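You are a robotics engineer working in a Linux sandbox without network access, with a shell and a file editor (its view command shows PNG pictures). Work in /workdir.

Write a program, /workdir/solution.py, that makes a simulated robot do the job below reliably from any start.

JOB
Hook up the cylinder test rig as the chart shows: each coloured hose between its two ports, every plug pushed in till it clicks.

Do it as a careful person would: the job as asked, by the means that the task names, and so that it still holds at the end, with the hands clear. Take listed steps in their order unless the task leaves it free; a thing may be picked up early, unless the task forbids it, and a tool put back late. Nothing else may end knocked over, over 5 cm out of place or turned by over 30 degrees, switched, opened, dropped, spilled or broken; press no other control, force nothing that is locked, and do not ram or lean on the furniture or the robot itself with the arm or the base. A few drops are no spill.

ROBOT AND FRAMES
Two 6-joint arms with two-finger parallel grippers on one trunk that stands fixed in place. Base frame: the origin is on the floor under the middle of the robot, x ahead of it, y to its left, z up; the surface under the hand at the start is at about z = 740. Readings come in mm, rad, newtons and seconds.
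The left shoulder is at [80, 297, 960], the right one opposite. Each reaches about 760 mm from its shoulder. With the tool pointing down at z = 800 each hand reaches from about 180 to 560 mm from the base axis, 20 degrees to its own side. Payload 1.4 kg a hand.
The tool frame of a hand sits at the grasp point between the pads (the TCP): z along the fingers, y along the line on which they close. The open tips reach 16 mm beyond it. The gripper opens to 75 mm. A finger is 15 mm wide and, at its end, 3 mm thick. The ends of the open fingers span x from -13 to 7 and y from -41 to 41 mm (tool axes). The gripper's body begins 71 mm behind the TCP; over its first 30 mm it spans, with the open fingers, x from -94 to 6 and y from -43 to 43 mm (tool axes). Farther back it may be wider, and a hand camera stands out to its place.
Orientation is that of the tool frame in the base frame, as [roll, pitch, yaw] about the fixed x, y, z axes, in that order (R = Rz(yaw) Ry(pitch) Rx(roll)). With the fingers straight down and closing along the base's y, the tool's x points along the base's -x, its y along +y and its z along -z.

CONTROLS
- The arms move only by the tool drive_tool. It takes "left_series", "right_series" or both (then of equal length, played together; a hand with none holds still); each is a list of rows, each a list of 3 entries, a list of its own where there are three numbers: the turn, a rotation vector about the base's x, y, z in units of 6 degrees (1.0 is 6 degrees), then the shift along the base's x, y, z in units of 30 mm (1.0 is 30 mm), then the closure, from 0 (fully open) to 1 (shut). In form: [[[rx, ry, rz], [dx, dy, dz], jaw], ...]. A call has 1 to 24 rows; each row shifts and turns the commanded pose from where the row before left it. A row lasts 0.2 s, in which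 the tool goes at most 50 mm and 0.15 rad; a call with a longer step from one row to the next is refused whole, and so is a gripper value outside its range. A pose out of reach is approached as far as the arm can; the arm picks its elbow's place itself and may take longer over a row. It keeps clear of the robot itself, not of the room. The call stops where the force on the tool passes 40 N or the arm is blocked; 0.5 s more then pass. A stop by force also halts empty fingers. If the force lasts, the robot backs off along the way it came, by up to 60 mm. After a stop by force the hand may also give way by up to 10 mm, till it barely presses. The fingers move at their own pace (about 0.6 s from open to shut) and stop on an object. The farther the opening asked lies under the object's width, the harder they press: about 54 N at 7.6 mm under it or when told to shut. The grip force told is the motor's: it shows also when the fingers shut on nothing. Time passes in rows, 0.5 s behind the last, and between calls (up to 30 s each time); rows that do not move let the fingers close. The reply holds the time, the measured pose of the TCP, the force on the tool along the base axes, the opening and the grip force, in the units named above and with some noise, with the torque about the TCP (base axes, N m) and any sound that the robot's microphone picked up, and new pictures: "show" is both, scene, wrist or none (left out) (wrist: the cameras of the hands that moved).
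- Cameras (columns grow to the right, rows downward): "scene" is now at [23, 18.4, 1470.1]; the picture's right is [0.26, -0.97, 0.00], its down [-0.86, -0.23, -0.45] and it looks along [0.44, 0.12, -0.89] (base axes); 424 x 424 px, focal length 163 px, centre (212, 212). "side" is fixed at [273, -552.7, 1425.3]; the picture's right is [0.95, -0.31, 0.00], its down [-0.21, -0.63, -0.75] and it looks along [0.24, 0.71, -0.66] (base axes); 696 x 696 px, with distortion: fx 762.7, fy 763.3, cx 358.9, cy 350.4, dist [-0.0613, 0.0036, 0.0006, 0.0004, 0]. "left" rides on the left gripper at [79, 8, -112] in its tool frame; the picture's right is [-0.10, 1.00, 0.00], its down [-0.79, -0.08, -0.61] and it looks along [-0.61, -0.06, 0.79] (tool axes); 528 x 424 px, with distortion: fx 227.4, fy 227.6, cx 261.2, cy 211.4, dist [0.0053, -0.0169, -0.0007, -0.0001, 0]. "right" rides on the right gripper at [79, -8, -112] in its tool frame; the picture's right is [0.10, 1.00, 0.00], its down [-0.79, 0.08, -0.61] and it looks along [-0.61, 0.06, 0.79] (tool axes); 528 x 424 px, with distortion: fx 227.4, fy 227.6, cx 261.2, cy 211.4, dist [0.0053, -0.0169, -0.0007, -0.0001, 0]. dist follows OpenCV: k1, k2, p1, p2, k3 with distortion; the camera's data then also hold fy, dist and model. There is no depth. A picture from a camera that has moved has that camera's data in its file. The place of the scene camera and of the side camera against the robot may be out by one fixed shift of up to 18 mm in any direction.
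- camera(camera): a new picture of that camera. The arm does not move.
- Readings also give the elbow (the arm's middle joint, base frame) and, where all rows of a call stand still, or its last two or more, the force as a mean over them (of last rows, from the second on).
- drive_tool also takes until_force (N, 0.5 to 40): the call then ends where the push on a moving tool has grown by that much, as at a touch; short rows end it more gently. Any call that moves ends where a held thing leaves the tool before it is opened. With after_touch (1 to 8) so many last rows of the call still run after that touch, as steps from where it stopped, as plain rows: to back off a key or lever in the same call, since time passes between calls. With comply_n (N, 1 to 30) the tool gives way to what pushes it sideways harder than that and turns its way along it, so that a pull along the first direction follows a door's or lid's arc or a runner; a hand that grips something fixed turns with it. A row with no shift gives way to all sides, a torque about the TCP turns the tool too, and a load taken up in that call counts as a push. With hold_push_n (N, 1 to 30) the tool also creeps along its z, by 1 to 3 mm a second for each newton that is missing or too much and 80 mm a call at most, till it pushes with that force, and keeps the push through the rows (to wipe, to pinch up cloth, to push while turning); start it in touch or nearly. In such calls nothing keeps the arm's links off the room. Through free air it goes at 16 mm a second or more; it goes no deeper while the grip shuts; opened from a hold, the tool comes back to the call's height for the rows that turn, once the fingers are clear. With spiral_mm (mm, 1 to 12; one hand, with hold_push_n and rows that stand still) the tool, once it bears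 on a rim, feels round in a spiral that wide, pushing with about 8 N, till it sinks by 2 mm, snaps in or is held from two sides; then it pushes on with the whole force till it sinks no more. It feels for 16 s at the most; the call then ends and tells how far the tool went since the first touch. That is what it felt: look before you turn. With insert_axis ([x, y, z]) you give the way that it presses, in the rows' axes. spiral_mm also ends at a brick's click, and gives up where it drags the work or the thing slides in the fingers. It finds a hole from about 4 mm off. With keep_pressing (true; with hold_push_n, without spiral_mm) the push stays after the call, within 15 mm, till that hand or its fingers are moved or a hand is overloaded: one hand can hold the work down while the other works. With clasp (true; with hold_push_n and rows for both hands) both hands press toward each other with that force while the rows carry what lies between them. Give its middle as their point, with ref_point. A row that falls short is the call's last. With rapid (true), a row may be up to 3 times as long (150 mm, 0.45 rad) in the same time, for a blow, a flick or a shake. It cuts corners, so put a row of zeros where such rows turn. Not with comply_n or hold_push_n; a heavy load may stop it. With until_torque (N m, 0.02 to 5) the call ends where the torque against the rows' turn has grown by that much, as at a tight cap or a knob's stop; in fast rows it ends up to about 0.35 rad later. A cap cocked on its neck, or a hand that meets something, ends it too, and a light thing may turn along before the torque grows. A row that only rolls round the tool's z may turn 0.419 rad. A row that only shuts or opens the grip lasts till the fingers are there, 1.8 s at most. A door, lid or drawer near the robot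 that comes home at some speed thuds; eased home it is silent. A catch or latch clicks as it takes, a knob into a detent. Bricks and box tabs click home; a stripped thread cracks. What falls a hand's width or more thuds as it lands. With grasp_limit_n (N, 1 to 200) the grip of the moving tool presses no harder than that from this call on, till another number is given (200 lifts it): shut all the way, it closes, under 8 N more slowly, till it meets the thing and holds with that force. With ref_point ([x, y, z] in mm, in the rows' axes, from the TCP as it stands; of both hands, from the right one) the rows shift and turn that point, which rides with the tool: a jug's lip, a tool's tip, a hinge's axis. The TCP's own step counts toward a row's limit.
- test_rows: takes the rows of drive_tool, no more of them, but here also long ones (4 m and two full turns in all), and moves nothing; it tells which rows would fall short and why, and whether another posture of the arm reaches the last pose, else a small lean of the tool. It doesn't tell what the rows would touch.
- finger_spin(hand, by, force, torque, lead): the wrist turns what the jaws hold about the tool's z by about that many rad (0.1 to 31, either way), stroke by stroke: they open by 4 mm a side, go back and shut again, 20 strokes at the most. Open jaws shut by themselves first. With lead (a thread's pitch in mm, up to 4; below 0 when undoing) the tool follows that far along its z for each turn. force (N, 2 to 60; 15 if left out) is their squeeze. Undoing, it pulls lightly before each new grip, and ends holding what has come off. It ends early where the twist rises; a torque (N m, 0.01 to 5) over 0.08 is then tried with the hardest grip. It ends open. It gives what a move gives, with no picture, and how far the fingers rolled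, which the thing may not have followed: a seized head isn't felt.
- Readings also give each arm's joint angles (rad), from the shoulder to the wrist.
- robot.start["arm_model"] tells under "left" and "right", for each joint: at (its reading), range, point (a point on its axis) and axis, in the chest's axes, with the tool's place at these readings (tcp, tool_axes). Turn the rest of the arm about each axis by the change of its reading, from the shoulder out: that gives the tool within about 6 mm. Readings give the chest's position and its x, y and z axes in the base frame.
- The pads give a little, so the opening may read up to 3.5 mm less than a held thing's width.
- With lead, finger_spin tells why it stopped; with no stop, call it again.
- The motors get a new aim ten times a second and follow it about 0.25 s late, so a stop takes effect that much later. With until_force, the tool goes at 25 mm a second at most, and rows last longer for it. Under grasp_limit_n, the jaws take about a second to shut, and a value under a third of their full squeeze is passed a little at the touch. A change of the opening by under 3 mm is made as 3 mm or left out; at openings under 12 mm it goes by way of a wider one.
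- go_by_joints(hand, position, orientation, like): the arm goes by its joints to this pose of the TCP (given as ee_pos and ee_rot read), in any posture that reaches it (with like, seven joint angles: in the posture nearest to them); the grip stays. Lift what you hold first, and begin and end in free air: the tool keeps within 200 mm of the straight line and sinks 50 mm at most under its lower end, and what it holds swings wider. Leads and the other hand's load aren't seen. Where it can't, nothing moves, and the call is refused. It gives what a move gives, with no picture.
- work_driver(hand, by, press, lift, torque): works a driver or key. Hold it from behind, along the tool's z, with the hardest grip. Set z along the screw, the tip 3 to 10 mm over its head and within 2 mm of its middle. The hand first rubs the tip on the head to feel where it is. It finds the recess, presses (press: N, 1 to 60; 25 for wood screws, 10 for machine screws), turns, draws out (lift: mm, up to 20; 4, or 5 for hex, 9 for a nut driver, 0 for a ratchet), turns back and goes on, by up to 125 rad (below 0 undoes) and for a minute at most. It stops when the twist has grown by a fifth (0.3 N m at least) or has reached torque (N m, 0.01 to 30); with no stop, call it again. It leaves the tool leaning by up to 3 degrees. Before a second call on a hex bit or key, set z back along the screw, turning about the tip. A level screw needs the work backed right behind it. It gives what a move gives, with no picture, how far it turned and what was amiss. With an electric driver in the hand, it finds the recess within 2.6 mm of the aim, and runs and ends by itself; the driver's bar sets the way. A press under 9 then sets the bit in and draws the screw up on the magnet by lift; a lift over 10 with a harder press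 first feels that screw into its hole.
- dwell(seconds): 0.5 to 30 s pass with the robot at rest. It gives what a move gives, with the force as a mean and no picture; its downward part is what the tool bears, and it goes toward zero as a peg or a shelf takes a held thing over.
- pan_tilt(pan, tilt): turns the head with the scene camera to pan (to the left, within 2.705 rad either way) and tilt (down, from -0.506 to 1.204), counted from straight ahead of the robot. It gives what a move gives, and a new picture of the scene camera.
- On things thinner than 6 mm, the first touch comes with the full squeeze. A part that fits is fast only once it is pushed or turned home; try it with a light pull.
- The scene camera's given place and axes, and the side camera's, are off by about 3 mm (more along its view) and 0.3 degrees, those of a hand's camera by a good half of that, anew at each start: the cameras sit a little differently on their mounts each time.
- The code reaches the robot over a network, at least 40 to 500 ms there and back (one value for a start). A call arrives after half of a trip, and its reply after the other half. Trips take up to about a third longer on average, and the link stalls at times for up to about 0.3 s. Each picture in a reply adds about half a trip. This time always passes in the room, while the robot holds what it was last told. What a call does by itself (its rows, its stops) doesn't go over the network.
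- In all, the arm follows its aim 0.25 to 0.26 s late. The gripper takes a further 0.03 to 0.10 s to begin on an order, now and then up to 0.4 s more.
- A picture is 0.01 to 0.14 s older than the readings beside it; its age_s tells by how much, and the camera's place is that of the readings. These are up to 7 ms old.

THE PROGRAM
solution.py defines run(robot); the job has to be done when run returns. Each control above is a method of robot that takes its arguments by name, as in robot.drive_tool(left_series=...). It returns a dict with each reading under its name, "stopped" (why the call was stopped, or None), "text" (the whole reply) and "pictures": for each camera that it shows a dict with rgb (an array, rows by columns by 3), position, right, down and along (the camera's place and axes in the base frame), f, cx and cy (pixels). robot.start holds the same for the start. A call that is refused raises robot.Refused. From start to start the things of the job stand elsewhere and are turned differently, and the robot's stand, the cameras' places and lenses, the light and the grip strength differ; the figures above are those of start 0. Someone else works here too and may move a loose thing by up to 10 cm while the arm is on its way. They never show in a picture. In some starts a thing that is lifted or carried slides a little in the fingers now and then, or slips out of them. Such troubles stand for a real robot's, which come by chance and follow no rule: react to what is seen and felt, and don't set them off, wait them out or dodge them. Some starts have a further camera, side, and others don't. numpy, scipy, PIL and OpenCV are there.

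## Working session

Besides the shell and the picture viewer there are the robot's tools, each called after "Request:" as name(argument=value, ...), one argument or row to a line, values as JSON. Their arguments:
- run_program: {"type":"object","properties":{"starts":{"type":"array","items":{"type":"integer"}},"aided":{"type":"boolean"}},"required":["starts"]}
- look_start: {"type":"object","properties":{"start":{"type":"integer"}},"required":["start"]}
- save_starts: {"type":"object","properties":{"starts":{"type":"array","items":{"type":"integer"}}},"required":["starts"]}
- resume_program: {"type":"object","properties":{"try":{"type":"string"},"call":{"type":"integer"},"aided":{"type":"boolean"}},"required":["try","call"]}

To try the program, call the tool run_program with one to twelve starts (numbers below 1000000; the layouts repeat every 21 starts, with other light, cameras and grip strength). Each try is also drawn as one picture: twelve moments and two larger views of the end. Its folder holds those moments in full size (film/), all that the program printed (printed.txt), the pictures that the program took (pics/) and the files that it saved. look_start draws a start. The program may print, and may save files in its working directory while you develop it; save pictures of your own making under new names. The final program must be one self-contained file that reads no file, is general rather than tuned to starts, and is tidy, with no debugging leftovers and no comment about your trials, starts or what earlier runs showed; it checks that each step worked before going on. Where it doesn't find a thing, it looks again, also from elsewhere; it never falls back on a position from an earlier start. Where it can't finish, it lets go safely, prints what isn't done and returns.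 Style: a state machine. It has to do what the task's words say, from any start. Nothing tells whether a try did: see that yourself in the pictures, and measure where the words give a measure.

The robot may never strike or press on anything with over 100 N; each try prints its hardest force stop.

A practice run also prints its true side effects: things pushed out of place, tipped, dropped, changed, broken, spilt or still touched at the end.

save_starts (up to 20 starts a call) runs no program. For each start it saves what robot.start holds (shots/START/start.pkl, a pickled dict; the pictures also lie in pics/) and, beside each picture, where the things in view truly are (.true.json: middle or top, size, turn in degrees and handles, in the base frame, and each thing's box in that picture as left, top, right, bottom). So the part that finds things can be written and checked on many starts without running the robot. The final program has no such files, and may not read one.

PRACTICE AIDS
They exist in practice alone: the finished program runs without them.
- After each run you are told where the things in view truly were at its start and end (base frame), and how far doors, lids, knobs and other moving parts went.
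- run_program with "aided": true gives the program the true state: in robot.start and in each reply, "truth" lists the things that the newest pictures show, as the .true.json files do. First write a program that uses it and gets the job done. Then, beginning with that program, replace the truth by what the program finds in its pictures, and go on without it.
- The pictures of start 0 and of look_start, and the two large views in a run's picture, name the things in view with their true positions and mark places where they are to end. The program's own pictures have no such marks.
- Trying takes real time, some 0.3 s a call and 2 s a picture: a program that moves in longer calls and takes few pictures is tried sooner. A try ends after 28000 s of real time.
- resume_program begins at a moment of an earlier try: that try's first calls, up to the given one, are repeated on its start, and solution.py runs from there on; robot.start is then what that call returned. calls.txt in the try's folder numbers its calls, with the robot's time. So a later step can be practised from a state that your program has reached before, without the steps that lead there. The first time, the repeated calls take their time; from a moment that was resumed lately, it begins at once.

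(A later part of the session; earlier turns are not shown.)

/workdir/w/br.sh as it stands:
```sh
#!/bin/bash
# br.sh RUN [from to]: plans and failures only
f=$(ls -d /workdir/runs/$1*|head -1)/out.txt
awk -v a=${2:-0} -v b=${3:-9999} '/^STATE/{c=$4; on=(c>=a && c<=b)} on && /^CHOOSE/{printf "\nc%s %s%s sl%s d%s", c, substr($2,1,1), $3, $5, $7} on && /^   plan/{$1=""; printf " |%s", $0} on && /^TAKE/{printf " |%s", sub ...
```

```bash
cd /workdir; cat src/p5_plan.py
```

```text
# ---------------------------------------------------------------- choosing where and how to grip

SOLIDS = np.vstack([BLOCKS, ROUND_PARTS, np.stack([PORT_ROW - [0, 9, 9], PORT_ROW + [-PORT_X, 9, 9]], 1),
                    [[[-200, -600, 0], [0, -338, 40]]]])    # the last: the things of the next work place
HOVER = 32.0


@dataclass
class Grasp:
    """A way to take a hose or a plug, and where to carry it."""
    arm: Arm
    hose: Hose
    spot: np.ndarray    # what is taken: x, y, z, yaw, tilt
    is_plug: bool
    askew: float        # the hand's yaw less the spot's
    pitch: float
    roll: float
    opening: float
    cost: float
    route: list = ()    # the spots that it is carried through, each with its height over them

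    def pose_at(self, spot, askew, roll):
        """The hand's pose with a spot between the pads and the lower fingertip on the table."""
        yaw, sin, cos = spot[3] + askew, np.sin(self.pitch), np.cos(self.pitch)
        ahead = 16 * sin + (3.5 if self.is_plug else -1)
        depth = max(7 * sin + 13 * cos, 16 * cos - 5 * sin)
        middle = SLEEVE_RADIUS if self.is_plug else HOSE_RADIUS
        above = depth + ((self.opening / 2 + 3) * abs(np.sin(roll)) - middle) / np.cos(roll)
        yaw = wrap(yaw + 0.6 * self.arm.side) - 0.6 * self.arm.side
        return raised(np.r_[np.r_[spot[:2], middle] - ahead * heading(yaw), yaw, self.pitch, roll], above)

    def pose(self, height=0):
        return raised(self.pose_at(self.spot, self.askew, self.roll), height)

    def approach(self):
        return np.array([self.pose(height) for height in (0, 15, HOVER, 70)])

    def carry(self):
        """The hand's poses along the route."""
        return [raised(self.pose_at(spot, self.askew, self.roll * max(1 - step / 5, 0)), height)
                for step, (spot, height) in enumerate(self.route)]

    def all_poses(self):
        """The hand's poses from above the things, along the route and up again."""
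        low = [self.pose(), *self.carry()]
        return [*self.arm.overhead(low[0]), *self.approach(), *low[1:], *self.arm.overhead(low[-1])]


class Obstacles:
    """The rig and the hoses other than the one at hand."""

    def __init__(self, hoses, at_hand, mishaps):
        self.caution = 1 / max(mishaps, 1)    # the share of the usual margins that is kept
        others = [hose.balls() for hose in hoses if hose is not at_hand and hose.line is not None]
        self.balls = np.vstack(others + [[[1000, 0, 0, 0]]])
        self.tree = cKDTree(self.balls[:, :3])
        self.loops = cKDTree(np.vstack([hose.line for hose in hoses if hose.seated == 2] + [[1000, 0, 0]]))

    def room(self, poses, opening):
        """The least room that the hand has at these poses: from things that are fixed, and from all hoses."""
        local = hand_points(opening)
        points = (poses[:, None, :3] + local @ tool_axes(poses).swapaxes(-1, -2)).reshape(-1, 3)
        solid = norm(np.maximum(np.maximum(SOLIDS[:, 0] - points[:, None], points[:, None] - SOLIDS[:, 1]), 0)).min(1)
        distance, nearest = self.tree.query(points)
        margins = np.tile(0.05 * (16 - local[:, 2]), len(poses))
        solid = np.minimum(solid - self.caution * margins, self.loops.query(points)[0] - 5 * self.caution)
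        return solid.min(), (distance - self.balls[nearest, 3]).min()

    def come_between_fingers(self, grasp):
        """Whether another hose would be gripped as well."""
        at = grasp.pose()
        local = (self.balls[:, :3] - at[:3]) @ tool_axes(at)
        return (np.abs(local - [-5, 0, 3]) < [16, grasp.opening / 2 + 2, 16]).all(1).any()

    def best(self, grasps, limit):
        """The cheapest feasible grasp, counting in its want of room, or None if all cost more than the limit."""
        best, feasible = None, []
        for arm, opening in {(grasp.arm, grasp.opening) for grasp in grasps}:
            alike = [grasp for grasp in grasps if (grasp.arm, grasp.opening) == (arm, opening) and grasp.cost < limit]
            if alike:
                poses = np.array([grasp.all_poses() for grasp in alike])
                reached = arm.reaches(poses.reshape(-1, 6), opening).reshape(len(alike), -1).all(1)
                feasible += [grasp for grasp, ok in zip(alike, reached) if ok]
        for grasp in sorted(feasible, key=lambda g: g.cost):
            if grasp.cost >= limit:
                break
            solid, hoses = self.room(np.array([*grasp.approach(), *grasp.carry()]), grasp.opening)
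            grasp.cost += 3 * max(5 - solid, 0) + 4 * max(5 - hoses, 0) + 30 * (hoses < 0)
            if solid > 1.5 * self.caution and grasp.cost < limit and not self.come_between_fingers(grasp):
                best, limit = grasp, grasp.cost
        return best


def port_poses(arm, port):
    """For each pitch that allows it, the pose of a hand that has put a plug into this port, leaning the least."""
    poses = {}
    for pitch, roll in product(np.array([33, 39, 45]) * DEG, np.array([0, 6, 12, 18, 24]) * DEG * -arm.side):
        at = raised(np.r_[PORTS[port] - [SLEEVE_HALF + 16 * np.sin(pitch) + 3.5, 0, 0], 0, pitch, roll], 8)
        around = np.array([at + [12, -8 * arm.side, 0, 0, 0, 0], at - [40, 0, 0, 0, 0, 0], raised(at, 60)])
        if pitch not in poses and arm.reaches(around).all():
            poses[pitch] = at
    return poses


def plug_grasps(arm, hose, plug):
    """Ways to take a hose's next plug from this place so that it can be put into its port."""
    if plug[0] < EDGE_X - 50:
        return []
    return [Grasp(arm, hose, plug, True, askew * DEG, pitch, roll * DEG, opening,
                  0.5 * abs(roll) + 0.4 * (pitch / DEG - 33) + 0.8 * (28 - opening) + abs(askew))
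            for pitch, roll, opening, askew in product(port_poses(arm, hose.ports[hose.seated]),
                                                       (0, -7, 7, -14, 14, -21, 21), (28, 24, 21), (0, -8, 8, -15, 15))
            if opening > 20 + 0.4 * abs(askew)]


def hose_grasps(arms, hose, cost, route, is_plug):
    """Ways to take a hose at the first spot of a route."""
    pitch, openings = (30, (28, 21)) if is_plug else (17, (22, 14))
    return [Grasp(arm, hose, route[0][0], is_plug, flip * DEG, pitch * DEG, roll * DEG, opening,
                  cost + 0.7 * abs(roll) + 0.5 * (openings[0] - opening) + 2 * (arm.side != hose.side), route)
            for arm, flip, roll, opening in product(arms, (0, 180), (0, -7, 7, -14, 14, -20, 20), openings)]


# ---------------------------------------------------------------- choosing where a hose is to lie

DRAG_HEIGHT, DRAG_STEPS = 32.0, 8
FROM_END = (0, 55, 75, 100, 130, 160, 200)    # where a hose may be taken: 0 is its plug
WORK_Y = (-305.0, 340.0)
EDGE_X = -250.0    # nothing is laid nearer to the table's edge


def times_near(spot, places):
    return sum(abs(place - flat(spot)) < 22 for place in places)


def trailing(start, end, far):
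    """The ways from the hand to the far end of a hose, while the hand takes it from start to end."""
    length, ways = np.abs(far - start), []
    for share in np.linspace(0, 1, DRAG_STEPS):
        hand = start + share * (end - start)
        ways.append(unit(far - hand))
        far = hand + length * ways[-1]
    return np.array(np.broadcast_arrays(*ways))


def route_along(spot, places, turns, turn_back=0.0):
    """The spots through which a spot is carried, each with the height over them; at the last it is set down."""
    spots = [np.array([place.real, place.imag, spot[2], spot[3] + by, 0]) for place, by in zip(places, turns)]
    return [(spot, DRAG_HEIGHT) for spot in spots] + [(spots[-1], 5), (spots[-1] - [0, 0, 0, turn_back, 0], 4)]


def under_loops(hoses):
    """Places all over the part of the table that lies under these hoses once they are plugged."""
    places = [np.array([1000j])]
    for hose in hoses:
        middle = flat(hose.seat(0) + hose.seat(1)) / 2
        places += [middle + share * (flat(hose.loop())[::7] - middle) for share in (0.5, 1)]
    return np.concatenate(places)


def is_caught(hose, hoses):
    """Whether the free end of a half plugged hose lies in or under the loop of another."""
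    return hose.seated == 1 and apart(flat(hose.line[-45:]), under_loops([h for h in hoses if h.seated == 2])) < 13


def crowding(place, way, tracks):
    zone = place[..., None] + way[..., None] * np.array([20, 0, -25])
    return sum(ramp(apart(zone, track), 42, 20) for track in tracks)


def awkwardness(arm, place, way, tracks, loops):
    """How hard it would be to take plugs at these places that point these ways: 0 if easy, from 1 on impossible."""
    hand, reached = place - 12 * way, 0
    for back, more in ((0, 0), (14, 8 * DEG)):
        yaw = wrap(np.angle(way) + 0.6 * arm.side) - 0.6 * arm.side
        poses = np.broadcast_arrays(hand.real - back, hand.imag, 15, yaw + more * np.sign(yaw), 33 * DEG, 0)
        reached = reached + arm.reaches(np.stack(poses, -1).reshape(-1, 6)).reshape(np.shape(place)) / 2
    zone = place[..., None] + way[..., None] * np.array([15, -20, -55])
    return (1 - reached + ramp(place.real, -60, -35) + ramp(place.real, EDGE_X - 10, EDGE_X - 50)
            + crowding(place, way, tracks) + ramp(apart(zone, loops), 55, 25))


class Outlook:
    """What stands in the way of plugging the hoses that are left, in their order, and which drag would help most."""
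    WEIGHTS = (1.0, 0.35, 0.3, 0.25)

    def __init__(self, arms, hoses, left, at_hand):
        self.arms, self.left, self.at_hand = arms, left, at_hand    # at_hand: whether the next plug can be taken
        self.plugged = [hose for hose in hoses if hose.seated == 2]
        self.tracks = {hose: hose.track() for hose in left}
        self.present = self.total(self.tracks, None)

    def trouble(self, hose, tracks, dragged):
        """For one hose, when those before it are plugged and those after it lie along these tracks."""
        rank, arm, track = self.left.index(hose), self.arms[hose.side], tracks[hose]
        later, loops = self.left[rank + 1:], under_loops(self.plugged + self.left[:rank])
        others, first, second = [tracks[other] for other in later], track[..., 1], track[..., -2]
        places, ways = hose.landing(hose.slants()[:, None])
        swung = awkwardness(arm, places, ways, others, loops).min(0)
        if hose.seated:
            as_it_lies = awkwardness(arm, second, unit(track[..., -1] - second), others, loops)
            if hose is dragged:
                return 1.5 * as_it_lies + np.abs(second - places[0]) / 900
            crossed = sum(ramp(apart(track[14:24], other), 35, 10) for other in others)
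            return 0.7 + np.minimum(as_it_lies, swung) + 0.3 * as_it_lies + 0.4 * crossed
        taking = awkwardness(arm, first, unit(track[..., 0] - first), others, loops)
        if rank == 0 and hose is not dragged:
            taking = 0 if self.at_hand else 1 + taking
        if rank > 0:    # a plug is hard to get out once a loop lies over it; more so if the hose has no free spot
            spots = track[..., 1::4]
            covered = ramp(apart(spots[..., None], loops), 50, 25)
            taking = taking + 2.5 * covered[..., 0] + 4 * np.maximum(covered, ramp(spots.real, -45, -25)).min(-1)
        seat = flat(hose.seat())
        place, way = hose.landing(np.minimum(hose.slant_of(trailing(first, seat, second)[-1]), hose.sliding_slant))
        swept = second[..., None] + np.linspace(0, 1, 9) * (place - second)[..., None]
        total = taking + np.minimum(awkwardness(arm, place, way, others, loops), 0.5 + swung)
        for other in later:
            on_top = not hose.covers(other) if other is dragged else other.covers(hose)
            total = total + 0.8 * on_top * ramp(apart(track, tracks[other]), 28, 12)
            total = total + 0.7 * ramp(apart(swept, tracks[other]), 25, 12)
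        return total + (np.abs(first - (seat - 50 + 65j * hose.side)) + np.abs(second - places[2])) / 900

    def total(self, tracks, dragged):
        return sum(weight * self.trouble(hose, tracks, dragged) for weight, hose in zip(self.WEIGHTS, self.left))

    def drags(self, hose):
        """Ways to drag a loose hose by a spot near one of its ends: each with its cost, its route, and if by a plug."""
        track, loops, drags = self.tracks[hose], under_loops(self.plugged), []
        edge = max(EDGE_X, PLATFORM[1, 0] + 45 - self.arms[hose.side].fit[6])
        grid = (np.arange(-55, edge, -18)[:, None] + 1j * np.arange(*WORK_Y, 20)).ravel()
        grid = grid[apart(grid[:, None], loops) > 35]
        for end, from_end in product((0, -1), FROM_END):
            if from_end > 0.55 * hose.length:
                continue
            spot = spot_on(hose.line[::1 + 2 * end], (from_end + 18) // 3) if from_end else hose.plugs[end]
            grip, far = flat(spot), flat(hose.plugs[~end])
            targets = grid[(np.abs(grid - grip) > 28) & (np.abs(grid - grip) < 230)]
            turns = trailing(grip, targets, far) / unit(far - grip)
            tracks = targets[:, None] + turns[-1][:, None] * (track - grip)
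            ends, ends_now = tracks[:, [1, -2]], track[[1, -2]]
            kept = ((ends.real > np.minimum(edge, ends_now.real - 5)) & (ends.real < np.maximum(-40, ends_now.real + 3))
                    & (ends.imag > np.minimum(WORK_Y[0], ends_now.imag - 5))
                    & (ends.imag < np.maximum(WORK_Y[1], ends_now.imag + 5))).all(1)
            kept &= apart(np.linspace(grip, targets, DRAG_STEPS)[1:].T, loops) > 28
            if not kept.any():
                continue
            targets, turns = targets[kept], turns[:, kept]
            costs = 40 * (self.total({**self.tracks, hose: tracks[kept]}, hose) - self.present)
            costs += np.abs(targets - grip) / 50 + 8 * (from_end / 130) ** 2
            costs += sum(14 * ramp(gaps(spot, other.line), 260, 120) for other in self.left if other.covers(hose))
            for _ in range(3):
                best = costs.argmin()
                route = route_along(spot, np.linspace(grip, targets[best], DRAG_STEPS), np.angle(turns[:, best]))
                drags.append((costs[best], hose, route, from_end == 0))
                costs[np.abs(targets - targets[best]) < 30] = np.inf
        return drags

    def swings(self, hose, drawn):
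        """Ways to lay the free end of a half plugged hose at another slant, after drawing it back by so much."""
        steps = np.linspace(0, 1, DRAG_STEPS)
        back = drawn * np.exp(1j * hose.plugs[1][3]) * np.interp(steps, (0, 0.3, 0.7, 1), (0, 1, 1, 0))
        shares = ramp(steps, 0.003 * drawn, 1 - 0.003 * drawn)

        # A hose that has sprung back to where it lay is bent further on the way, so that it takes a set.
        further = times_near(hose.plugs[1], hose.swung_from) % 4 * 14 * DEG * np.interp(steps, (0, 5 / 7, 1), (0, 1, 0))
        slants = hose.slants()
        places, ways = hose.landing(slants)
        tracks = places[:, None] + ways[:, None] * np.array([-150, -100, -50, 0, TIP])
        costs = 40 * (self.total({**self.tracks, hose: tracks}, hose) - self.present)
        costs += 30 * ramp(np.abs(places - flat(hose.plugs[1])), 20, 5)
        seat, present, swings = flat(hose.seat()), hose.slant_of(flat(hose.plugs[1][:3] - hose.seat())), []
        for best, from_end in product(np.argsort(costs)[:3], FROM_END):
            spot = spot_on(hose.line, len(hose.line) - (from_end + 18) // 3) if from_end else hose.plugs[1]
            arch = hose.arch(slants[best])
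            end = spot_on(arch, len(arch) - 1 - from_end // 3)

            # The free end lags behind: the hand turns too far, and back once the end lies on the table.
            way = hose.side * (1 if slants[best] > present else -0.5)
            extra = way * min(from_end / 4.5, 32) * DEG
            reach = (flat(spot) - seat) * ((flat(end) - seat) / (flat(spot) - seat)) ** shares
            reach *= np.exp((1j * way - 0.25) * further)
            slack = from_end / 18 * ramp(steps, 0, 0.4)    # so that the seated plug is not tugged
            turns = shares * (wrap(end[3] - spot[3]) + extra) + way * further
            route = route_along(spot, seat + reach - slack * unit(reach) - back, turns, extra)
            swings.append((costs[best] + 5 * (from_end / 130) ** 2, hose, route, from_end == 0))
        return swings
```

```bash
cd /workdir; cat src/p6_job.py
```

```text
# ---------------------------------------------------------------- handling hoses and plugs

# Where to try around a port's middle (Y, Z) when the plug does not go in.
SEARCH = [(0, 0), (0, -2), (0, 2), (2, 0), (-2, 0), (0, 0), (0, -4), (0, 4)]
FEELING = (5, 10, 14)                   # newtons that take a plug up to the latch
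PUSHING = np.arange(15.5, 30, 1.5)      # and over it, while it is rocked a little: yaw, pitch, roll
ROCKING = np.array([(1, 0, 0), (0, -1, 0), (-1, 0, 0), (0, 1, 0)]) * 2.5 * DEG
GIVE = 0.3                              # mm for each newton: how far the arm bends beyond what its readings show


def take(grasp, obstacles):
    """Looks once more at what is to be taken, and takes it."""
    arm, colour = grasp.arm, grasp.hose.colour
    say('TAKE', arm.name, colour, 'plug' if grasp.is_plug else 'hose', deg(grasp.pose()), grasp.opening, 'askew %.0f cost %.0f' % (grasp.askew / DEG, grasp.cost), np.array(obstacles.room(grasp.approach(), grasp.opening)))  # dev
    arm.opening = grasp.opening
    arm.travel(grasp.pose(HOVER))
    view = arm.look()
    found = find_plug(view, colour, grasp.spot, 21) if grasp.is_plug else find_hose(view, colour, grasp.spot)
    if found is None or norm(found[:2] - grasp.spot[:2]) > 19:
        raise Failed(f'the {colour} hose is not where it was')
    say('   found', deg(found - grasp.spot), 'drift', view.drift)  # dev

    # This view is too flat to tell well how far ahead the thing lies.
    shift, ahead = (found[:3] - view.drift - grasp.spot[:3]) * [1, 1, 0], heading(found[3])
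    grasp.spot = np.r_[grasp.spot[:3] + shift - 0.65 * (shift @ ahead) * ahead, found[3], 0]
    approach = grasp.approach()
    if obstacles.room(approach, grasp.opening)[0] <= 0 or not arm.reaches(approach, grasp.opening, -2).all():
        raise Failed(f'no room to take the {colour} hose')
    arm.move(grasp.pose(20))
    arm.settle(1.5)
    unloaded = np.clip(arm.force[2], -1, 2)
    arm.move(grasp.pose(6), step=15)
    arm.settle(1.5)
    arm.touch_table(unloaded, 4 if grasp.is_plug else 4.5 + 20 * abs(np.sin(grasp.roll)))
    if grasp.is_plug and arm.pose()[2] > grasp.pose()[2] + 5:
        raise Failed(f'something lies in the way of taking the {colour} plug')
    arm.set_opening(0)
    say('   grip', arm.width, 'dz %.1f' % (arm.pose()[2] - grasp.pose()[2]), 'F', arm.force)  # dev
    if not holds(grasp):
        raise Failed(f'missed the {colour} hose')


def holds(grasp):
    return 10.5 < grasp.arm.width < 16.5 if grasp.is_plug else 1.5 < grasp.arm.width < 6.8


def let_go(arm):
    arm.set_opening(NARROW)
    arm.move(*arm.overhead(arm.goal), step=25)


class HeldPlug:
    """A plug in the fingers."""

    def __init__(self, grasp):
        self.grasp, self.arm, self.colour = grasp, grasp.arm, grasp.hose.colour
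        self.snaps_before, self.relief = self.arm.snaps, np.zeros(3)
        self.rims = []    # the depths at which the tip stood on the port's rim
        taken = np.r_[self.arm.pose()[:2], grasp.pose()[2:]]    # the table sets the height better than the readings
        self.middle = tool_axes(taken).T @ (np.r_[grasp.spot[:2], SLEEVE_RADIUS] - taken[:3]) * [1, 0, 1]
        self.axis, _, self.up = tool_axes(pose(0, 0, 0, 0, grasp.pitch / DEG))
        self.tip = self.middle + TIP * self.axis
        say('   in hand', tool_axes(pose(0, 0, 0, 0, grasp.pitch / DEG)) @ self.middle)  # dev

    @property
    def snapped(self):
        return self.arm.snaps > self.snaps_before

    def tip_place(self):
        tcp, axes, _ = self.arm.tool()
        return tcp + axes @ self.tip

    def hand_for(self, tip, angles):
        return np.r_[tip - tool_axes(np.r_[tip, angles]) @ self.tip, angles]

    def sight(self):
        """Finds the tip by a picture that shows the sleeve and the rig together; gives the line of sight to it."""
        view = self.arm.look()
        axis, up = view.tool @ self.axis, view.tool @ self.up
        certainty = np.diag(np.array([6.0, 6.0, 6.0, 0.02, 0.02]) ** -2)
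        certainty[:3, :3] += np.outer(up - 0.7 * axis, up - 0.7 * axis) / 0.1 ** 2    # the picture tells no distance
        guess = np.r_[view.tcp + view.tool @ self.middle, yaw_of(axis), np.arcsin(axis[2])]
        plug, quality = fit_plug(view, self.colour, guess, certainty, (8, 5, 3, 2, 2))
        say('   held', deg(plug), 'moved', deg(plug - guess), 'quality %.2f' % quality, 'drift', view.drift)  # dev
        self.arm.reply['view']['held'] = (self.colour, plug)  # dev
        if quality < 0.25:
            raise Failed(f'the {self.colour} plug is not seen in the fingers')
        tcp, axes, _ = self.arm.tool()
        self.middle = view.tool.T @ (plug[:3] - view.tcp)
        tip = plug[:3] + TIP * plug_axes(plug)[:, 0]
        self.tip = axes.T @ (tip - tcp)
        return (tip - view.place) / (tip - view.place)[0]

    def depth(self):
        return self.tip_place()[0] - PORT_X + GIVE * self.arm.force[0]

    def press(self, aim, force, angles, rows=2):
        """Pushes along the port's axis, and gives way to what the port presses sideways."""
        arm = self.arm
        self.relief = (self.relief + 0.5 * arm.force * [0, 1, 1]) * (force > FEELING[0])
        hand, tip = self.hand_for(np.r_[PORT_X + self.depth() + np.sign(force), aim[1:]], angles), self.tip_place()
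        arm.press(hand, tip, self.relief + [force, 0, 0], rows)
        say('   press', force, 'depth %.1f' % self.depth(), 'tip', self.tip_place() - aim, deg(arm.pose())[3:], 'F', arm.force, 'rel', self.relief[1:], *[l for l in arm.reply['text'].split('\n') if 'heard' in l])  # dev
        if force > FEELING[-1] and self.tip_place()[0] < tip[0] - 1 and -arm.force[0] < 0.4 * force:
            say('  SHORT gave way')  # dev
            arm.start_over()
            raise Failed(f'the {arm.name} arm gave way')

    def enter(self, aim, angles):
        """Leads the tip into the hole along the line of sight, so that a misjudged distance does no harm."""
        arm = self.arm
        arm.move(self.hand_for(aim - [11, 0, -2], angles), step=10)
        sight = self.sight()
        for depth in (-7, -4.5, -2, 0, 2, 4):
            arm.steer(aim + depth * sight, self.tip)
            if depth > -4 and self.tip_place()[0] < aim[0] + depth - 1.3:
                break
        arm.start_over()
        say('   aim', 'tip', self.tip_place() - aim, sight)  # dev

    def push_home(self, aim, angles, forces):
        """Pushes harder and harder till it snaps; tells whether the tip went into the hole at all."""
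        entered = True
        with suppress(Failed):
            for force in FEELING:
                self.press(aim, force, self.arm.goal[3:] if force == FEELING[0] else angles)
            for step, force in enumerate(forces):
                astray = norm((self.tip_place() - aim)[1:]) > 11
                if astray or step >= 2 and self.depth() < min(self.rims, default=-2) + 3.5:
                    entered = False
                    self.rims.append(self.depth())
                if self.snapped or not entered:
                    break
                self.press(aim, force, angles + ROCKING[step % 4] * [-self.arm.side, 1, 1])
        with suppress(Failed):
            self.press(aim, 0, angles, 5)
        return entered or self.snapped

    def take_again(self, port, gap, angles):
        """Grips afresh a plug that sticks in its port, which lines it up; gives the place of its tip."""
        arm, tip = self.arm, PORTS[port] + [TIP - SLEEVE_HALF - gap, 0, 0]
        arm.set_opening(NARROW)
        self.middle = (16 * np.sin(self.grasp.pitch) + 5.5) * self.axis - 5 * self.up
        self.tip = self.middle + TIP * self.axis
        arm.move(self.hand_for(tip, angles), step=6)
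        arm.steer(tip, self.tip)
        arm.set_opening(0)
        arm.start_over()
        say('   regrip', arm.width, self.tip_place() - tip, 'F', arm.force)  # dev
        if not holds(self.grasp):
            raise Failed(f'the {self.colour} plug has come out of port {port}')
        return self.tip_place()

    def latch(self, port, angles):
        """Tells whether a plug that went into its port is home; one that has not snapped is pushed again."""
        seen = []
        while not self.snapped:
            seen.append(gap_at(self.arm.look(), self.colour, port, 0.22))
            if seen[-1] > 10:
                return False
            if len(seen) == 3:
                return np.median(seen) < 2.5    # a snap may go unheard
            with suppress(Failed):
                self.push_home(self.take_again(port, max(seen[-1], 4), angles), angles, PUSHING + 3)
        return True

    def plug_into(self, port, angles):
        entries = 0
        for y, z in SEARCH:
            say('   try', port, y, z)  # dev
            aim = PORTS[port] + [0, y, z]
            self.enter(aim, angles)
            if self.push_home(aim, angles, PUSHING) or not holds(self.grasp):
                if self.latch(port, angles):
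                    return
                entries += 1
            if entries == 3 or not holds(self.grasp):
                break
        raise Failed(f'the {self.colour} plug does not go into port {port}')


def push_again(arm, hose, port, gap):
    """Takes a plug that stands off its port, and pushes it home."""
    pitch, at = next(iter(port_poses(arm, port).items()))
    arm.opening = 32
    arm.travel(raised(at, 24) - [gap, 0, 0, 0, 0, 0])
    arm.settle(1.5)
    held = HeldPlug(Grasp(arm, hose, np.r_[PORTS[port] - [SLEEVE_HALF, 0, 0], 0, 0], True, 0, pitch, 0, NARROW, 0))
    with suppress(Failed):
        held.push_home(held.take_again(port, max(gap, 4), at[3:]), at[3:], PUSHING)
    let_go(arm)


# ---------------------------------------------------------------- the job

PATIENCE = 16    # steps without a plug going in, after which the next hose gets its turn
TURNS = 3
LOOSE = 1.8      # the gap from which a plug is pushed home again


class Job:
    """The state machine: each state does its step and gives the next state."""

    def __init__(self, robot):
        self.arms = {arm.side: arm for arm in (Arm(robot, 'left'), Arm(robot, 'right'))}
        self.hoses, self.hose, self.grasp = chart(), None, None
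        self.mishaps = 0    # since the last step that worked
        self.dragged = []   # the hoses, since the last plug went in
        self.doubtful = []  # the hoses and ports whose plugs may have been tugged
        self.loose = set()  # those among them that were not seen home

    def calibrate(self):
        for side, arm in self.arms.items():
            self.arms[-side].park()
            for y, x, pitch in ((60, -150, 42), (0, -110, 45), (130, -130, 38), (-40, -90, 40)):
                arm.travel(pose(x, side * y, TRAVEL_Z, 0, pitch))
                try:
                    arm.look()
                    break
                except Failed:
                    continue
            else:
                raise Failed('the rig is not found')
            arm.goal = arm.pose()
            for x, y, z, yaw, pitch, roll in ((-120, -30, 110, 25, 25, 0), (-110, 150, 80, 50, 30, 0),
                                              (-90, 60, 80, 0, 33, -15), (-130, 120, 80, -85, 25, 0)):
                there = pose(x, side * y, z, side * yaw, pitch, side * roll)
                if arm.reaches(there):
                    arm.move(there)
                    arm.look()
        return self.survey

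    def survey(self):
        """Looks at the table from above with both hands; after a failure, from somewhat other places."""
        views = []
        for side, arm in sorted(self.arms.items(), key=lambda item: item[0] * item[1].goal[1]):
            x, y = np.random.uniform([-15, -20], [20, 50]) if self.mishaps else (0, 0)
            places = np.array([pose(x - 205, side * (y + out), z, 0, pitch)
                               for pitch in (5, 12) for z in (190, 170) for out in (150, 190)])
            arm.opening = NARROW
            arm.travel(places[arm.reaches(places).argmax()])
            views.append(arm.look())
        for hose in self.hoses:
            if hose.seated < 2:
                hose.locate(views)
                say('  ', hose.colour, hose.seated, *([] if hose.line is None else (3 * len(hose.line), deg(hose.plugs[0])[[0, 1, 3]], deg(hose.plugs[1])[[0, 1, 3]])))  # dev
        LOG[-1]['survey'] = [(h.colour, h.seated, h.line, h.plugs) for h in self.hoses]  # dev
        return self.choose

    def choose(self):
        """Picks the hose to work on, and the next thing to do for it."""
        left = sorted((hose for hose in self.hoses if hose.seated < 2), key=lambda hose: hose.steps // PATIENCE)
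        if not left or left[0].steps >= TURNS * PATIENCE:
            return self.finish
        if left[0] is not self.hose:
            self.mishaps, self.dragged = 0, []
        hose = self.hose = left[0]
        hose.steps += 1
        if not hose.found():
            raise Failed(f'the {hose.colour} hose is not found')
        say('CHOOSE', hose.colour, hose.seated, 'slant %.0f dist %.0f' % (hose.slant_of(flat(hose.plugs[1][:3] - hose.seat())) / DEG, norm((hose.plugs[1][:3] - hose.seat())[:2])))  # dev
        left = [other for other in left if other.found()]
        plug = None
        if self.mishaps % 3 < 2:    # else it has failed twice where it lies
            limit = 45 + 12 * max(len(self.dragged) - 3, 0)
            plug = self.best(plug_grasps(self.arms[hose.side], hose, hose.plugs[hose.seated]), limit)
        caught = is_caught(hose, self.hoses)
        if plug and (hose.seated and not caught or len(self.dragged) >= 6):
            self.grasp = plug
        elif len(self.dragged) >= 10:
            self.grasp, self.dragged = None, self.dragged[4:]
        else:
            self.grasp = self.plan_drag(left, plug is not None and not caught) or plug
        if not self.grasp:
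            raise Failed(f'no way to take the {hose.colour} hose')
        say('   plan', 'plug' if self.grasp is plug else 'move', self.grasp.hose.colour, deg(self.grasp.spot)[[0, 1, 3]], [deg(s)[[0, 1, 3]] for s, _ in self.grasp.route[-1:]], 'cost %.0f' % self.grasp.cost)  # dev
        return self.plug if self.grasp is plug else self.drag

    def best(self, grasps, limit):
        """The best of these grasps of one spot; the more has failed, the more the choice is varied."""
        if not grasps:
            return None
        hose = grasps[0].hose
        misses = times_near(grasps[0].spot, hose.missed_at)
        for grasp in grasps:
            grasp.cost += 25 * misses + np.random.uniform(-4, 4) * self.mishaps
        return Obstacles(self.hoses, hose, self.mishaps).best(grasps, limit + 6 * self.mishaps)

    def plan_drag(self, left, at_hand):
        """The drag of a hose that helps most; one that helps little only if the next plug can't be taken."""
        outlook, best, limit = Outlook(self.arms, self.hoses, left, at_hand), None, -14 if at_hand else 40
        drags = []
        for hose in left:
            # An end that stays caught after a plain swing is drawn out of the loop first.
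            drawn = min(60 * self.dragged.count(hose), 100) * is_caught(hose, self.hoses)
            drags += outlook.swings(hose, drawn) if hose.seated else outlook.drags(hose)
        say('   outlook', at_hand, ['%s %.1f' % (h.colour[0], outlook.trouble(h, outlook.tracks, None)[0]) for h in left])  # dev
        for cost, hose, route, is_plug in sorted(drags, key=lambda drag: drag[0]):
            cost += 5 * self.dragged.count(hose)
            if cost < limit:
                grasp = self.best(hose_grasps(self.arms.values(), hose, cost, route, is_plug), limit)
                if grasp and grasp.cost < limit:
                    best, limit = grasp, grasp.cost
        return best

    def take(self):
        grasp, hose = self.grasp, self.grasp.hose
        self.arms[-grasp.arm.side].park()
        hose.missed_at += (flat(grasp.spot),)
        take(grasp, Obstacles(self.hoses, hose, self.mishaps))
        hose.missed_at = ()

    def drag(self):
        """Drags a hose along the planned route."""
        grasp, arm = self.grasp, self.grasp.arm
        self.take()
        self.dragged.append(grasp.hose)
        if grasp.hose.seated:
            grasp.hose.swung_from += (flat(grasp.hose.plugs[1]),)
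            self.doubt(grasp.hose)
        above = max(arm.pose()[2] - grasp.pose()[2], 0)
        way = [raised(hand_pose, above) for hand_pose in grasp.carry()]
        arm.move(raised(arm.goal, 12), *way[:DRAG_STEPS], step=20)
        if not holds(grasp):
            raise Failed(f'the {grasp.hose.colour} hose slipped')
        arm.move(*way[DRAG_STEPS:], step=12)
        let_go(arm)
        self.mishaps = 0
        return self.inspect

    def plug(self):
        """Takes the hose's next plug, brings it before its port over the other hoses, and pushes it home."""
        hose, grasp = self.hose, self.grasp
        arm, port = grasp.arm, hose.ports[hose.seated]
        self.take()
        held, angles = HeldPlug(grasp), port_poses(arm, port)[grasp.pitch][3:]
        rise = np.clip(norm(grasp.spot[:3] - PORTS[port]) / 2 - 40, 0, 36)
        before = held.hand_for(PORTS[port] - [13, 0, -3], angles)
        lifted, over = raised(arm.goal, 33 + rise), before + [-rise / 2, 0, rise + 4, 0, 0, 0]
        over[3] += 0.25 * (lifted[3] - over[3]) * (1 - hose.seated)    # turned late, it pushes the free end out less
        halfway = (lifted + over) / 2 + [0, -25 * hose.side * hose.seated, 0, 0, 0, 0]
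        way = [raised(arm.goal, 3), lifted, halfway, over, before]
        arm.move(*way, step=12)
        if not holds(grasp):
            raise Failed(f'the {hose.colour} plug slipped')
        try:
            held.plug_into(port, angles)
        except Failed:
            if not hose.seated:    # the free end has slid outward, and must not be pushed off the table
                spot = np.r_[PORTS[port] + [-48, 72 * hose.side, 0], hose.side * hose.slant, 0]
                way = [raised(grasp.pose_at(spot, 0, 0), height) for height in (7, 45)] + [before]
            arm.move(*way[::-1], step=15)
            raise
        hose.seated += 1
        if hose.seated == 2:
            hose.line = hose.loop()
        for other in self.hoses:
            other.steps = 0
        if all(other.seated == 2 for other in self.hoses):
            self.doubt(*self.hoses)
        let_go(arm)
        self.mishaps, self.dragged = 0, []
        return self.inspect

    def doubt(self, *hoses):
        self.doubtful += [(hose, port) for hose in hoses for port in hose.ports[:hose.seated]]
        self.doubtful.sort(key=lambda entry: PORT_Y[entry[1]])

    def inspect(self):
        """Looks closely at a plug that may have been tugged, and pushes it home again if it stands off."""
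        if not self.doubtful:
            return self.survey
        hose, port = entry = self.doubtful.pop()
        arm, gap = self.arms[hose.side], np.inf
        self.loose.add(entry)
        self.arms[-hose.side].park()
        for x, pitch in ((-50, 5), (-65, 12), (-40, 5)):
            if gap < 10:
                push_again(arm, hose, port, gap)
            arm.opening = FULL_OPENING
            arm.travel(pose(x, PORT_Y[port], 90, 0, pitch))
            gap = gap_at(arm.look(), hose.colour, port, 0.12)
            if gap < LOOSE:
                self.loose.remove(entry)
                return self.inspect
        if gap == np.inf and port == hose.ports[hose.seated - 1]:    # it has come out, and is plugged anew
            self.loose.remove(entry)
            hose.seated -= 1
        return self.inspect

    def recover(self):
        """Lets go of whatever is held, and starts afresh with a look."""
        self.mishaps += 1
        for arm in self.arms.values():
            if arm.opening == 0:
                let_go(arm)
        if self.hose is None:
            return self.calibrate if self.mishaps <= 3 else self.finish
        return self.inspect if self.mishaps <= TURNS * PATIENCE + 3 else self.finish

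    def finish(self):
        for arm in self.arms.values():
            with suppress(Failed):
                arm.park()
        for hose in self.hoses:
            for port in hose.ports[hose.seated:]:
                print(f'Not done: the {hose.colour} hose is not plugged into port {port}.')
        for hose, port in self.loose:
            print(f'Not done: the {hose.colour} plug is not seen to be home in port {port}.')
        return None


def run(robot):
    return dev_run(robot)  # dev
    job = Job(robot)
    state = job.calibrate
    while state:
        try:
            state = state()
        except (Failed, ValueError, IndexError) as failure:    # the last two: a picture that makes no sense
            print(f'Step "{state.__name__}" failed: {failure}')
            state = job.recover
```

Request:
resume_program(
  try="044_start84004",
  call=115,
)

```text
start 84004: the program ran to its end; ended at 622 s after 189 calls; force stops 0; side effects: none; picture: runs/045_start84004/film.png
truly, at the start (base frame, mm): red air hose middle [234.0, 77.0, 744.0]; red hose plug middle [270.0, 229.0, 747.0], turned -13.0 degrees; red hose plug middle [199.0, -75.0, 747.0], turned -12.0 degrees; yellow air hose middle [415.0, 100.0, 744.0]; yellow hose plug middle [417.0, 256.0, 747.0], turned -1.0 degrees; yellow hose plug middle [413.0, -56.0, 747.0], turned 178.0 degrees; green air hose middle [266.0, -59.0, 744.0]; green hose plug middle [256.0, 97.0, 747.0], turned -179.0 degrees; green hose plug middle [275.0, -214.0, 747.0], turned 4.0 degrees; blue air hose middle [347.0, 65.0, 744.0]; blue hose plug middle [377.0, 284.0, 747.0], turned -8.0 degrees; blue hose plug middle [317.0, -154.0, 747.0], turned -8.0 degrees; teal mailer right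 inner wall middle [283.0, 456.0, 741.0], turned to 0.0 degrees (shut 90.0, open 0.0); steel tyre middle [353.0, -320.0, 752.0], turned -90.0 degrees; teal mailer right wall top middle [283.0, 485.0, 741.0], turned to 0.0 degrees (shut 90.0, open 0.0); teal mailer right outer wall middle [283.0, 515.0, 741.0], turned to -0.0 degrees (shut 90.0, open 0.0)
truly, at the end (base frame, mm): red air hose middle [301.0, 199.0, 744.0]; red hose plug middle [278.0, 353.0, 748.0], turned 10.0 degrees; red hose plug middle [315.0, 44.0, 748.0], turned -176.0 degrees; yellow air hose middle [274.0, 139.0, 759.0]; yellow hose plug middle [419.0, 175.0, 782.0], turned 175.0 degrees; green air hose middle [335.0, -36.0, 773.0]; green hose plug middle [419.0, -1.0, 782.0], turned 92.0 degrees; green hose plug middle [419.0, -81.0, 782.0], turned -85.0 degrees; blue air hose middle [368.0, -22.0, 744.0]; blue hose plug middle [368.0, 200.0, 748.0], turned -3.0 degrees; blue hose plug middle [364.0, -243.0, 747.0], turned -6.0 degrees; flanged inner race middle [298.0, -400.0, 758.0], turned -90.0 degrees; roller block middle [323.0, -650.0, 746.0], turned -90.0 degrees; brass cage middle [398.0, -405.0, 749.0], turned -80.0 degrees; steel tyre middle [353.0, -320.0, 752.0], turned -90.0 degrees; green steel type middle [349.0, -803.0, 770.0], turned -90.0 degrees
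truly, parts that move: teal mailer right inner wall turns from 90 (shut) to 0 (open) degrees: 0 at the start, 0 to 0 on the way, 0 at the end; teal mailer right wall top turns from 90 (shut) to 0 (open) degrees: 0 at the start, 0 to 0 on the way, 0 at the end; teal mailer right outer wall turns from 90 (shut) to 0 (open) degrees: -0 at the start, -0 to -0 on the way, -0 at the end; teal mailer right back ear turns from 90 (shut) to 0 (open) degrees: 0 at the start, 0 to 0 on the way, 0 at the end
```

```bash
cd /workdir; w/br.sh 045; grep -E "   gap" runs/045*/out.txt | head -30
```

```text
c119 g1 sl36 d286 | move green [-183 -68 128] [[-163 -47 120]] cost -10 |r yaw128 r0
c142 g1 sl36 d286 | move yellow [-52 135 -116] [[-109 195 -101]] cost -10 |l yaw-117 r0
c163 g1 sl36 d286 | move blue [-121 -197 -95] [[-73 -285 -88]] cost -22 |r yaw85 r0
c184 g1 sl36 d286 | move green [-184 -66 131] [[-163 -47 120]] cost -5 |r yaw132 r0
c206 g1 sl35 d286 | move green [-184 -69 128] [[-163 -47 120]] cost 0 |r yaw128 r0
c231 g1 sl38 d285 | plug green [-248 45 118] cost 16 |r yaw119 r21
c269 y0 sl62 d206 | plug yellow [-101 251 87] cost 0 |l yaw88 r0
   gap 1 0.5 [-0.4 -0. ] q 0.60 all [0.4 5.9 0.5 6.  6.5 3.5] drift [-0.1 -0.6 -0.1]
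   gap 1 0.1 [-0.1 -0. ] q 0.58 all [0.1 5.8 0.2 5.7 7.6 3.3] drift [-0.2 -0.8  0.1]
   gap 1 0.3 [-0.4 -0.1] q 0.61 all [0.3 6.1 0.3 6.  6.8 3.5] drift [-0.4 -0.7  0.1]
```

Request:
resume_program(
  try="044_start42019",
  call=157,
)

```text
start 42019: the program ran to its end; ended at 616 s after 145 calls; force stops 0; side effects: none; picture: runs/046_start42019/film.png
truly, at the start (base frame, mm): red air hose middle [339.0, -59.0, 744.0]; red hose plug middle [329.0, 97.0, 747.0], turned 4.0 degrees; red hose plug middle [351.0, -215.0, 747.0], turned 6.0 degrees; yellow air hose middle [453.0, -74.0, 747.0]; yellow hose plug middle [453.0, 82.0, 748.0], turned 4.0 degrees; yellow hose plug middle [455.0, -230.0, 748.0], turned 177.0 degrees; green air hose middle [308.0, -181.0, 744.0]; green hose plug middle [274.0, -28.0, 747.0], turned -170.0 degrees; green hose plug middle [341.0, -333.0, 747.0], turned 12.0 degrees; blue air hose middle [446.0, -15.0, 744.0]; blue hose plug middle [420.0, 204.0, 747.0], turned -7.0 degrees; blue hose plug middle [475.0, -233.0, 747.0], turned -4.0 degrees; steel tyre middle [403.0, -420.0, 752.0], turned -90.0 degrees; teal mailer right inner wall middle [333.0, 356.0, 741.0], turned to 0.0 degrees (shut 90.0, open 0.0); teal mailer right wall top middle [333.0, 385.0, 741.0], turned to 0.0 degrees (shut 90.0, open 0.0); teal mailer right front ear middle [251.0, 420.0, 741.0], turned to -0.0 degrees (shut 90.0, open 0.0)
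truly, at the end (base frame, mm): red air hose middle [374.0, 108.0, 744.0]; red hose plug middle [381.0, 264.0, 748.0], turned -5.0 degrees; red hose plug middle [367.0, -48.0, 748.0], turned -178.0 degrees; yellow air hose middle [385.0, 31.0, 779.0]; yellow hose plug middle [469.0, 75.0, 782.0], turned -89.0 degrees; yellow hose plug middle [469.0, -5.0, 782.0], turned -90.0 degrees; green air hose middle [385.0, -135.0, 773.0]; green hose plug middle [469.0, -101.0, 782.0], turned 94.0 degrees; green hose plug middle [469.0, -181.0, 782.0], turned -66.0 degrees; blue air hose middle [349.0, 84.0, 746.0]; blue hose plug middle [254.0, 283.0, 748.0], turned -158.0 degrees; blue hose plug middle [443.0, -115.0, 748.0], turned 24.0 degrees; steel tyre middle [403.0, -420.0, 752.0], turned -90.0 degrees; teal mailer right inner wall middle [333.0, 356.0, 741.0], turned to 0.0 degrees (shut 90.0, open 0.0); teal mailer right wall top middle [333.0, 385.0, 741.0], turned to 0.0 degrees (shut 90.0, open 0.0); flanged inner race middle [348.0, -500.0, 758.0], turned -90.0 degrees
truly, parts that move: teal mailer right inner wall turns from 90 (shut) to 0 (open) degrees: 0 at the start, 0 to 0 on the way, 0 at the end; teal mailer right wall top turns from 90 (shut) to 0 (open) degrees: 0 at the start, 0 to 0 on the way, 0 at the end; teal mailer right front ear turns from 90 (shut) to 0 (open) degrees: -0 at the start, -0 to -0 on the way, -0 at the end; teal mailer front wall turns from 90 (shut) to 0 (open) degrees: 0 at the start, 0 to 0 on the way, 0 at the end; teal mailer right outer wall turns from 90 (shut) to 0 (open) degrees: -0 at the start, -0 to -0 on the way, -0 at the end; teal mailer right back ear turns from 90 (shut) to 0 (open) degrees: 0 at the start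, 0 to 0 on the way, 0 at the end
```

```bash
cd /workdir; w/br.sh 046; grep -E "   gap" runs/046*/out.txt | head -30; grep -n "def slants" -B2 -A25 src/p3_hoses.py
```

```text
c161 y0 sl29 d245 | plug yellow [-199 292 84] cost 0 |l yaw84 r0 !! the yellow hose is not where it was
c168 y0 sl29 d245 | plug yellow [-199 292 85] cost 28 |l yaw85 r7 !! the yellow hose is not where it was
c175 y0 sl29 d246 | move yellow [-203 236 -94] [[-163 255 -103]] cost -77 |l yaw-95 r0
c195 y0 sl23 d224 | move blue [-15 -176 -83] [[-73 -285 -92]] cost -15 |r yaw-84 r20 !! the blue hose is not where it was
c202 y0 sl23 d224 | plug yellow [-147 338 74] cost -2 |l yaw75 r0
c240 y1 sl26 d292 | plug yellow [-284 -0 -138] cost 5 |l yaw-139 r0
c280 b0 sl84 d485 | move blue [-70 254 95] [[-235 335 112]] cost -83 |l yaw-85 r0
237-        return np.angle(-way) * self.side
238-
239:    def slants(self):
240-        """The slants at which its free end may be laid."""
241-        return self.slant + np.arange(0, -22, -3) * DEG
242-
243-    def landing(self, slant):
244-        """Where its second plug lies, and the way it points, when the first is home and it is bent to this slant."""
245-        way = -np.exp(1j * self.side * slant)
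246-        return flat(self.seat()) + (self.length * (1 - slant ** 2 / 10) - 5) * way, -np.exp(1.55j * self.side * slant)
247-
248-    def arch(self, slant):
249-        """Its line from its first port to its second plug at this slant: a beam that is bent at its end."""
250-        run = np.arange(0, self.length, 3.0)
251-        bend = 1.6 * slant * (1 - ramp(run, self.length, 20) ** 2)
252-        line = self.seat() - 3.0 * np.cumsum(heading(self.side * bend), 0)
253-        line[:, 2] = HOSE_RADIUS + (PORT_Z - HOSE_RADIUS) * (1 + np.cos(np.pi * ramp(run, 0, 220))) / 2
254-        return line
255-
256-    def loop(self):
257-        """Its line when both plugs are home: a U that sags toward its tip."""
258-        share = ramp(np.arange(0, self.length, 3.0), 20, self.length - 20)
259-        bends = np.pi * share - np.linspace(-1, 1, 200)[:, None] * np.sin(2 * np.pi * share)
260-        lines = self.seat() - 3.0 * np.cumsum(heading(self.side * bends), 1)
261-        return lines[norm(lines[:, -1] - self.seat(1)).argmin()] - 10 * np.sin(np.pi * share)[:, None] * UP
262-
263-    def balls(self):
264-        """Points along the hose with its radius there, which is more where it is not known well."""
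```

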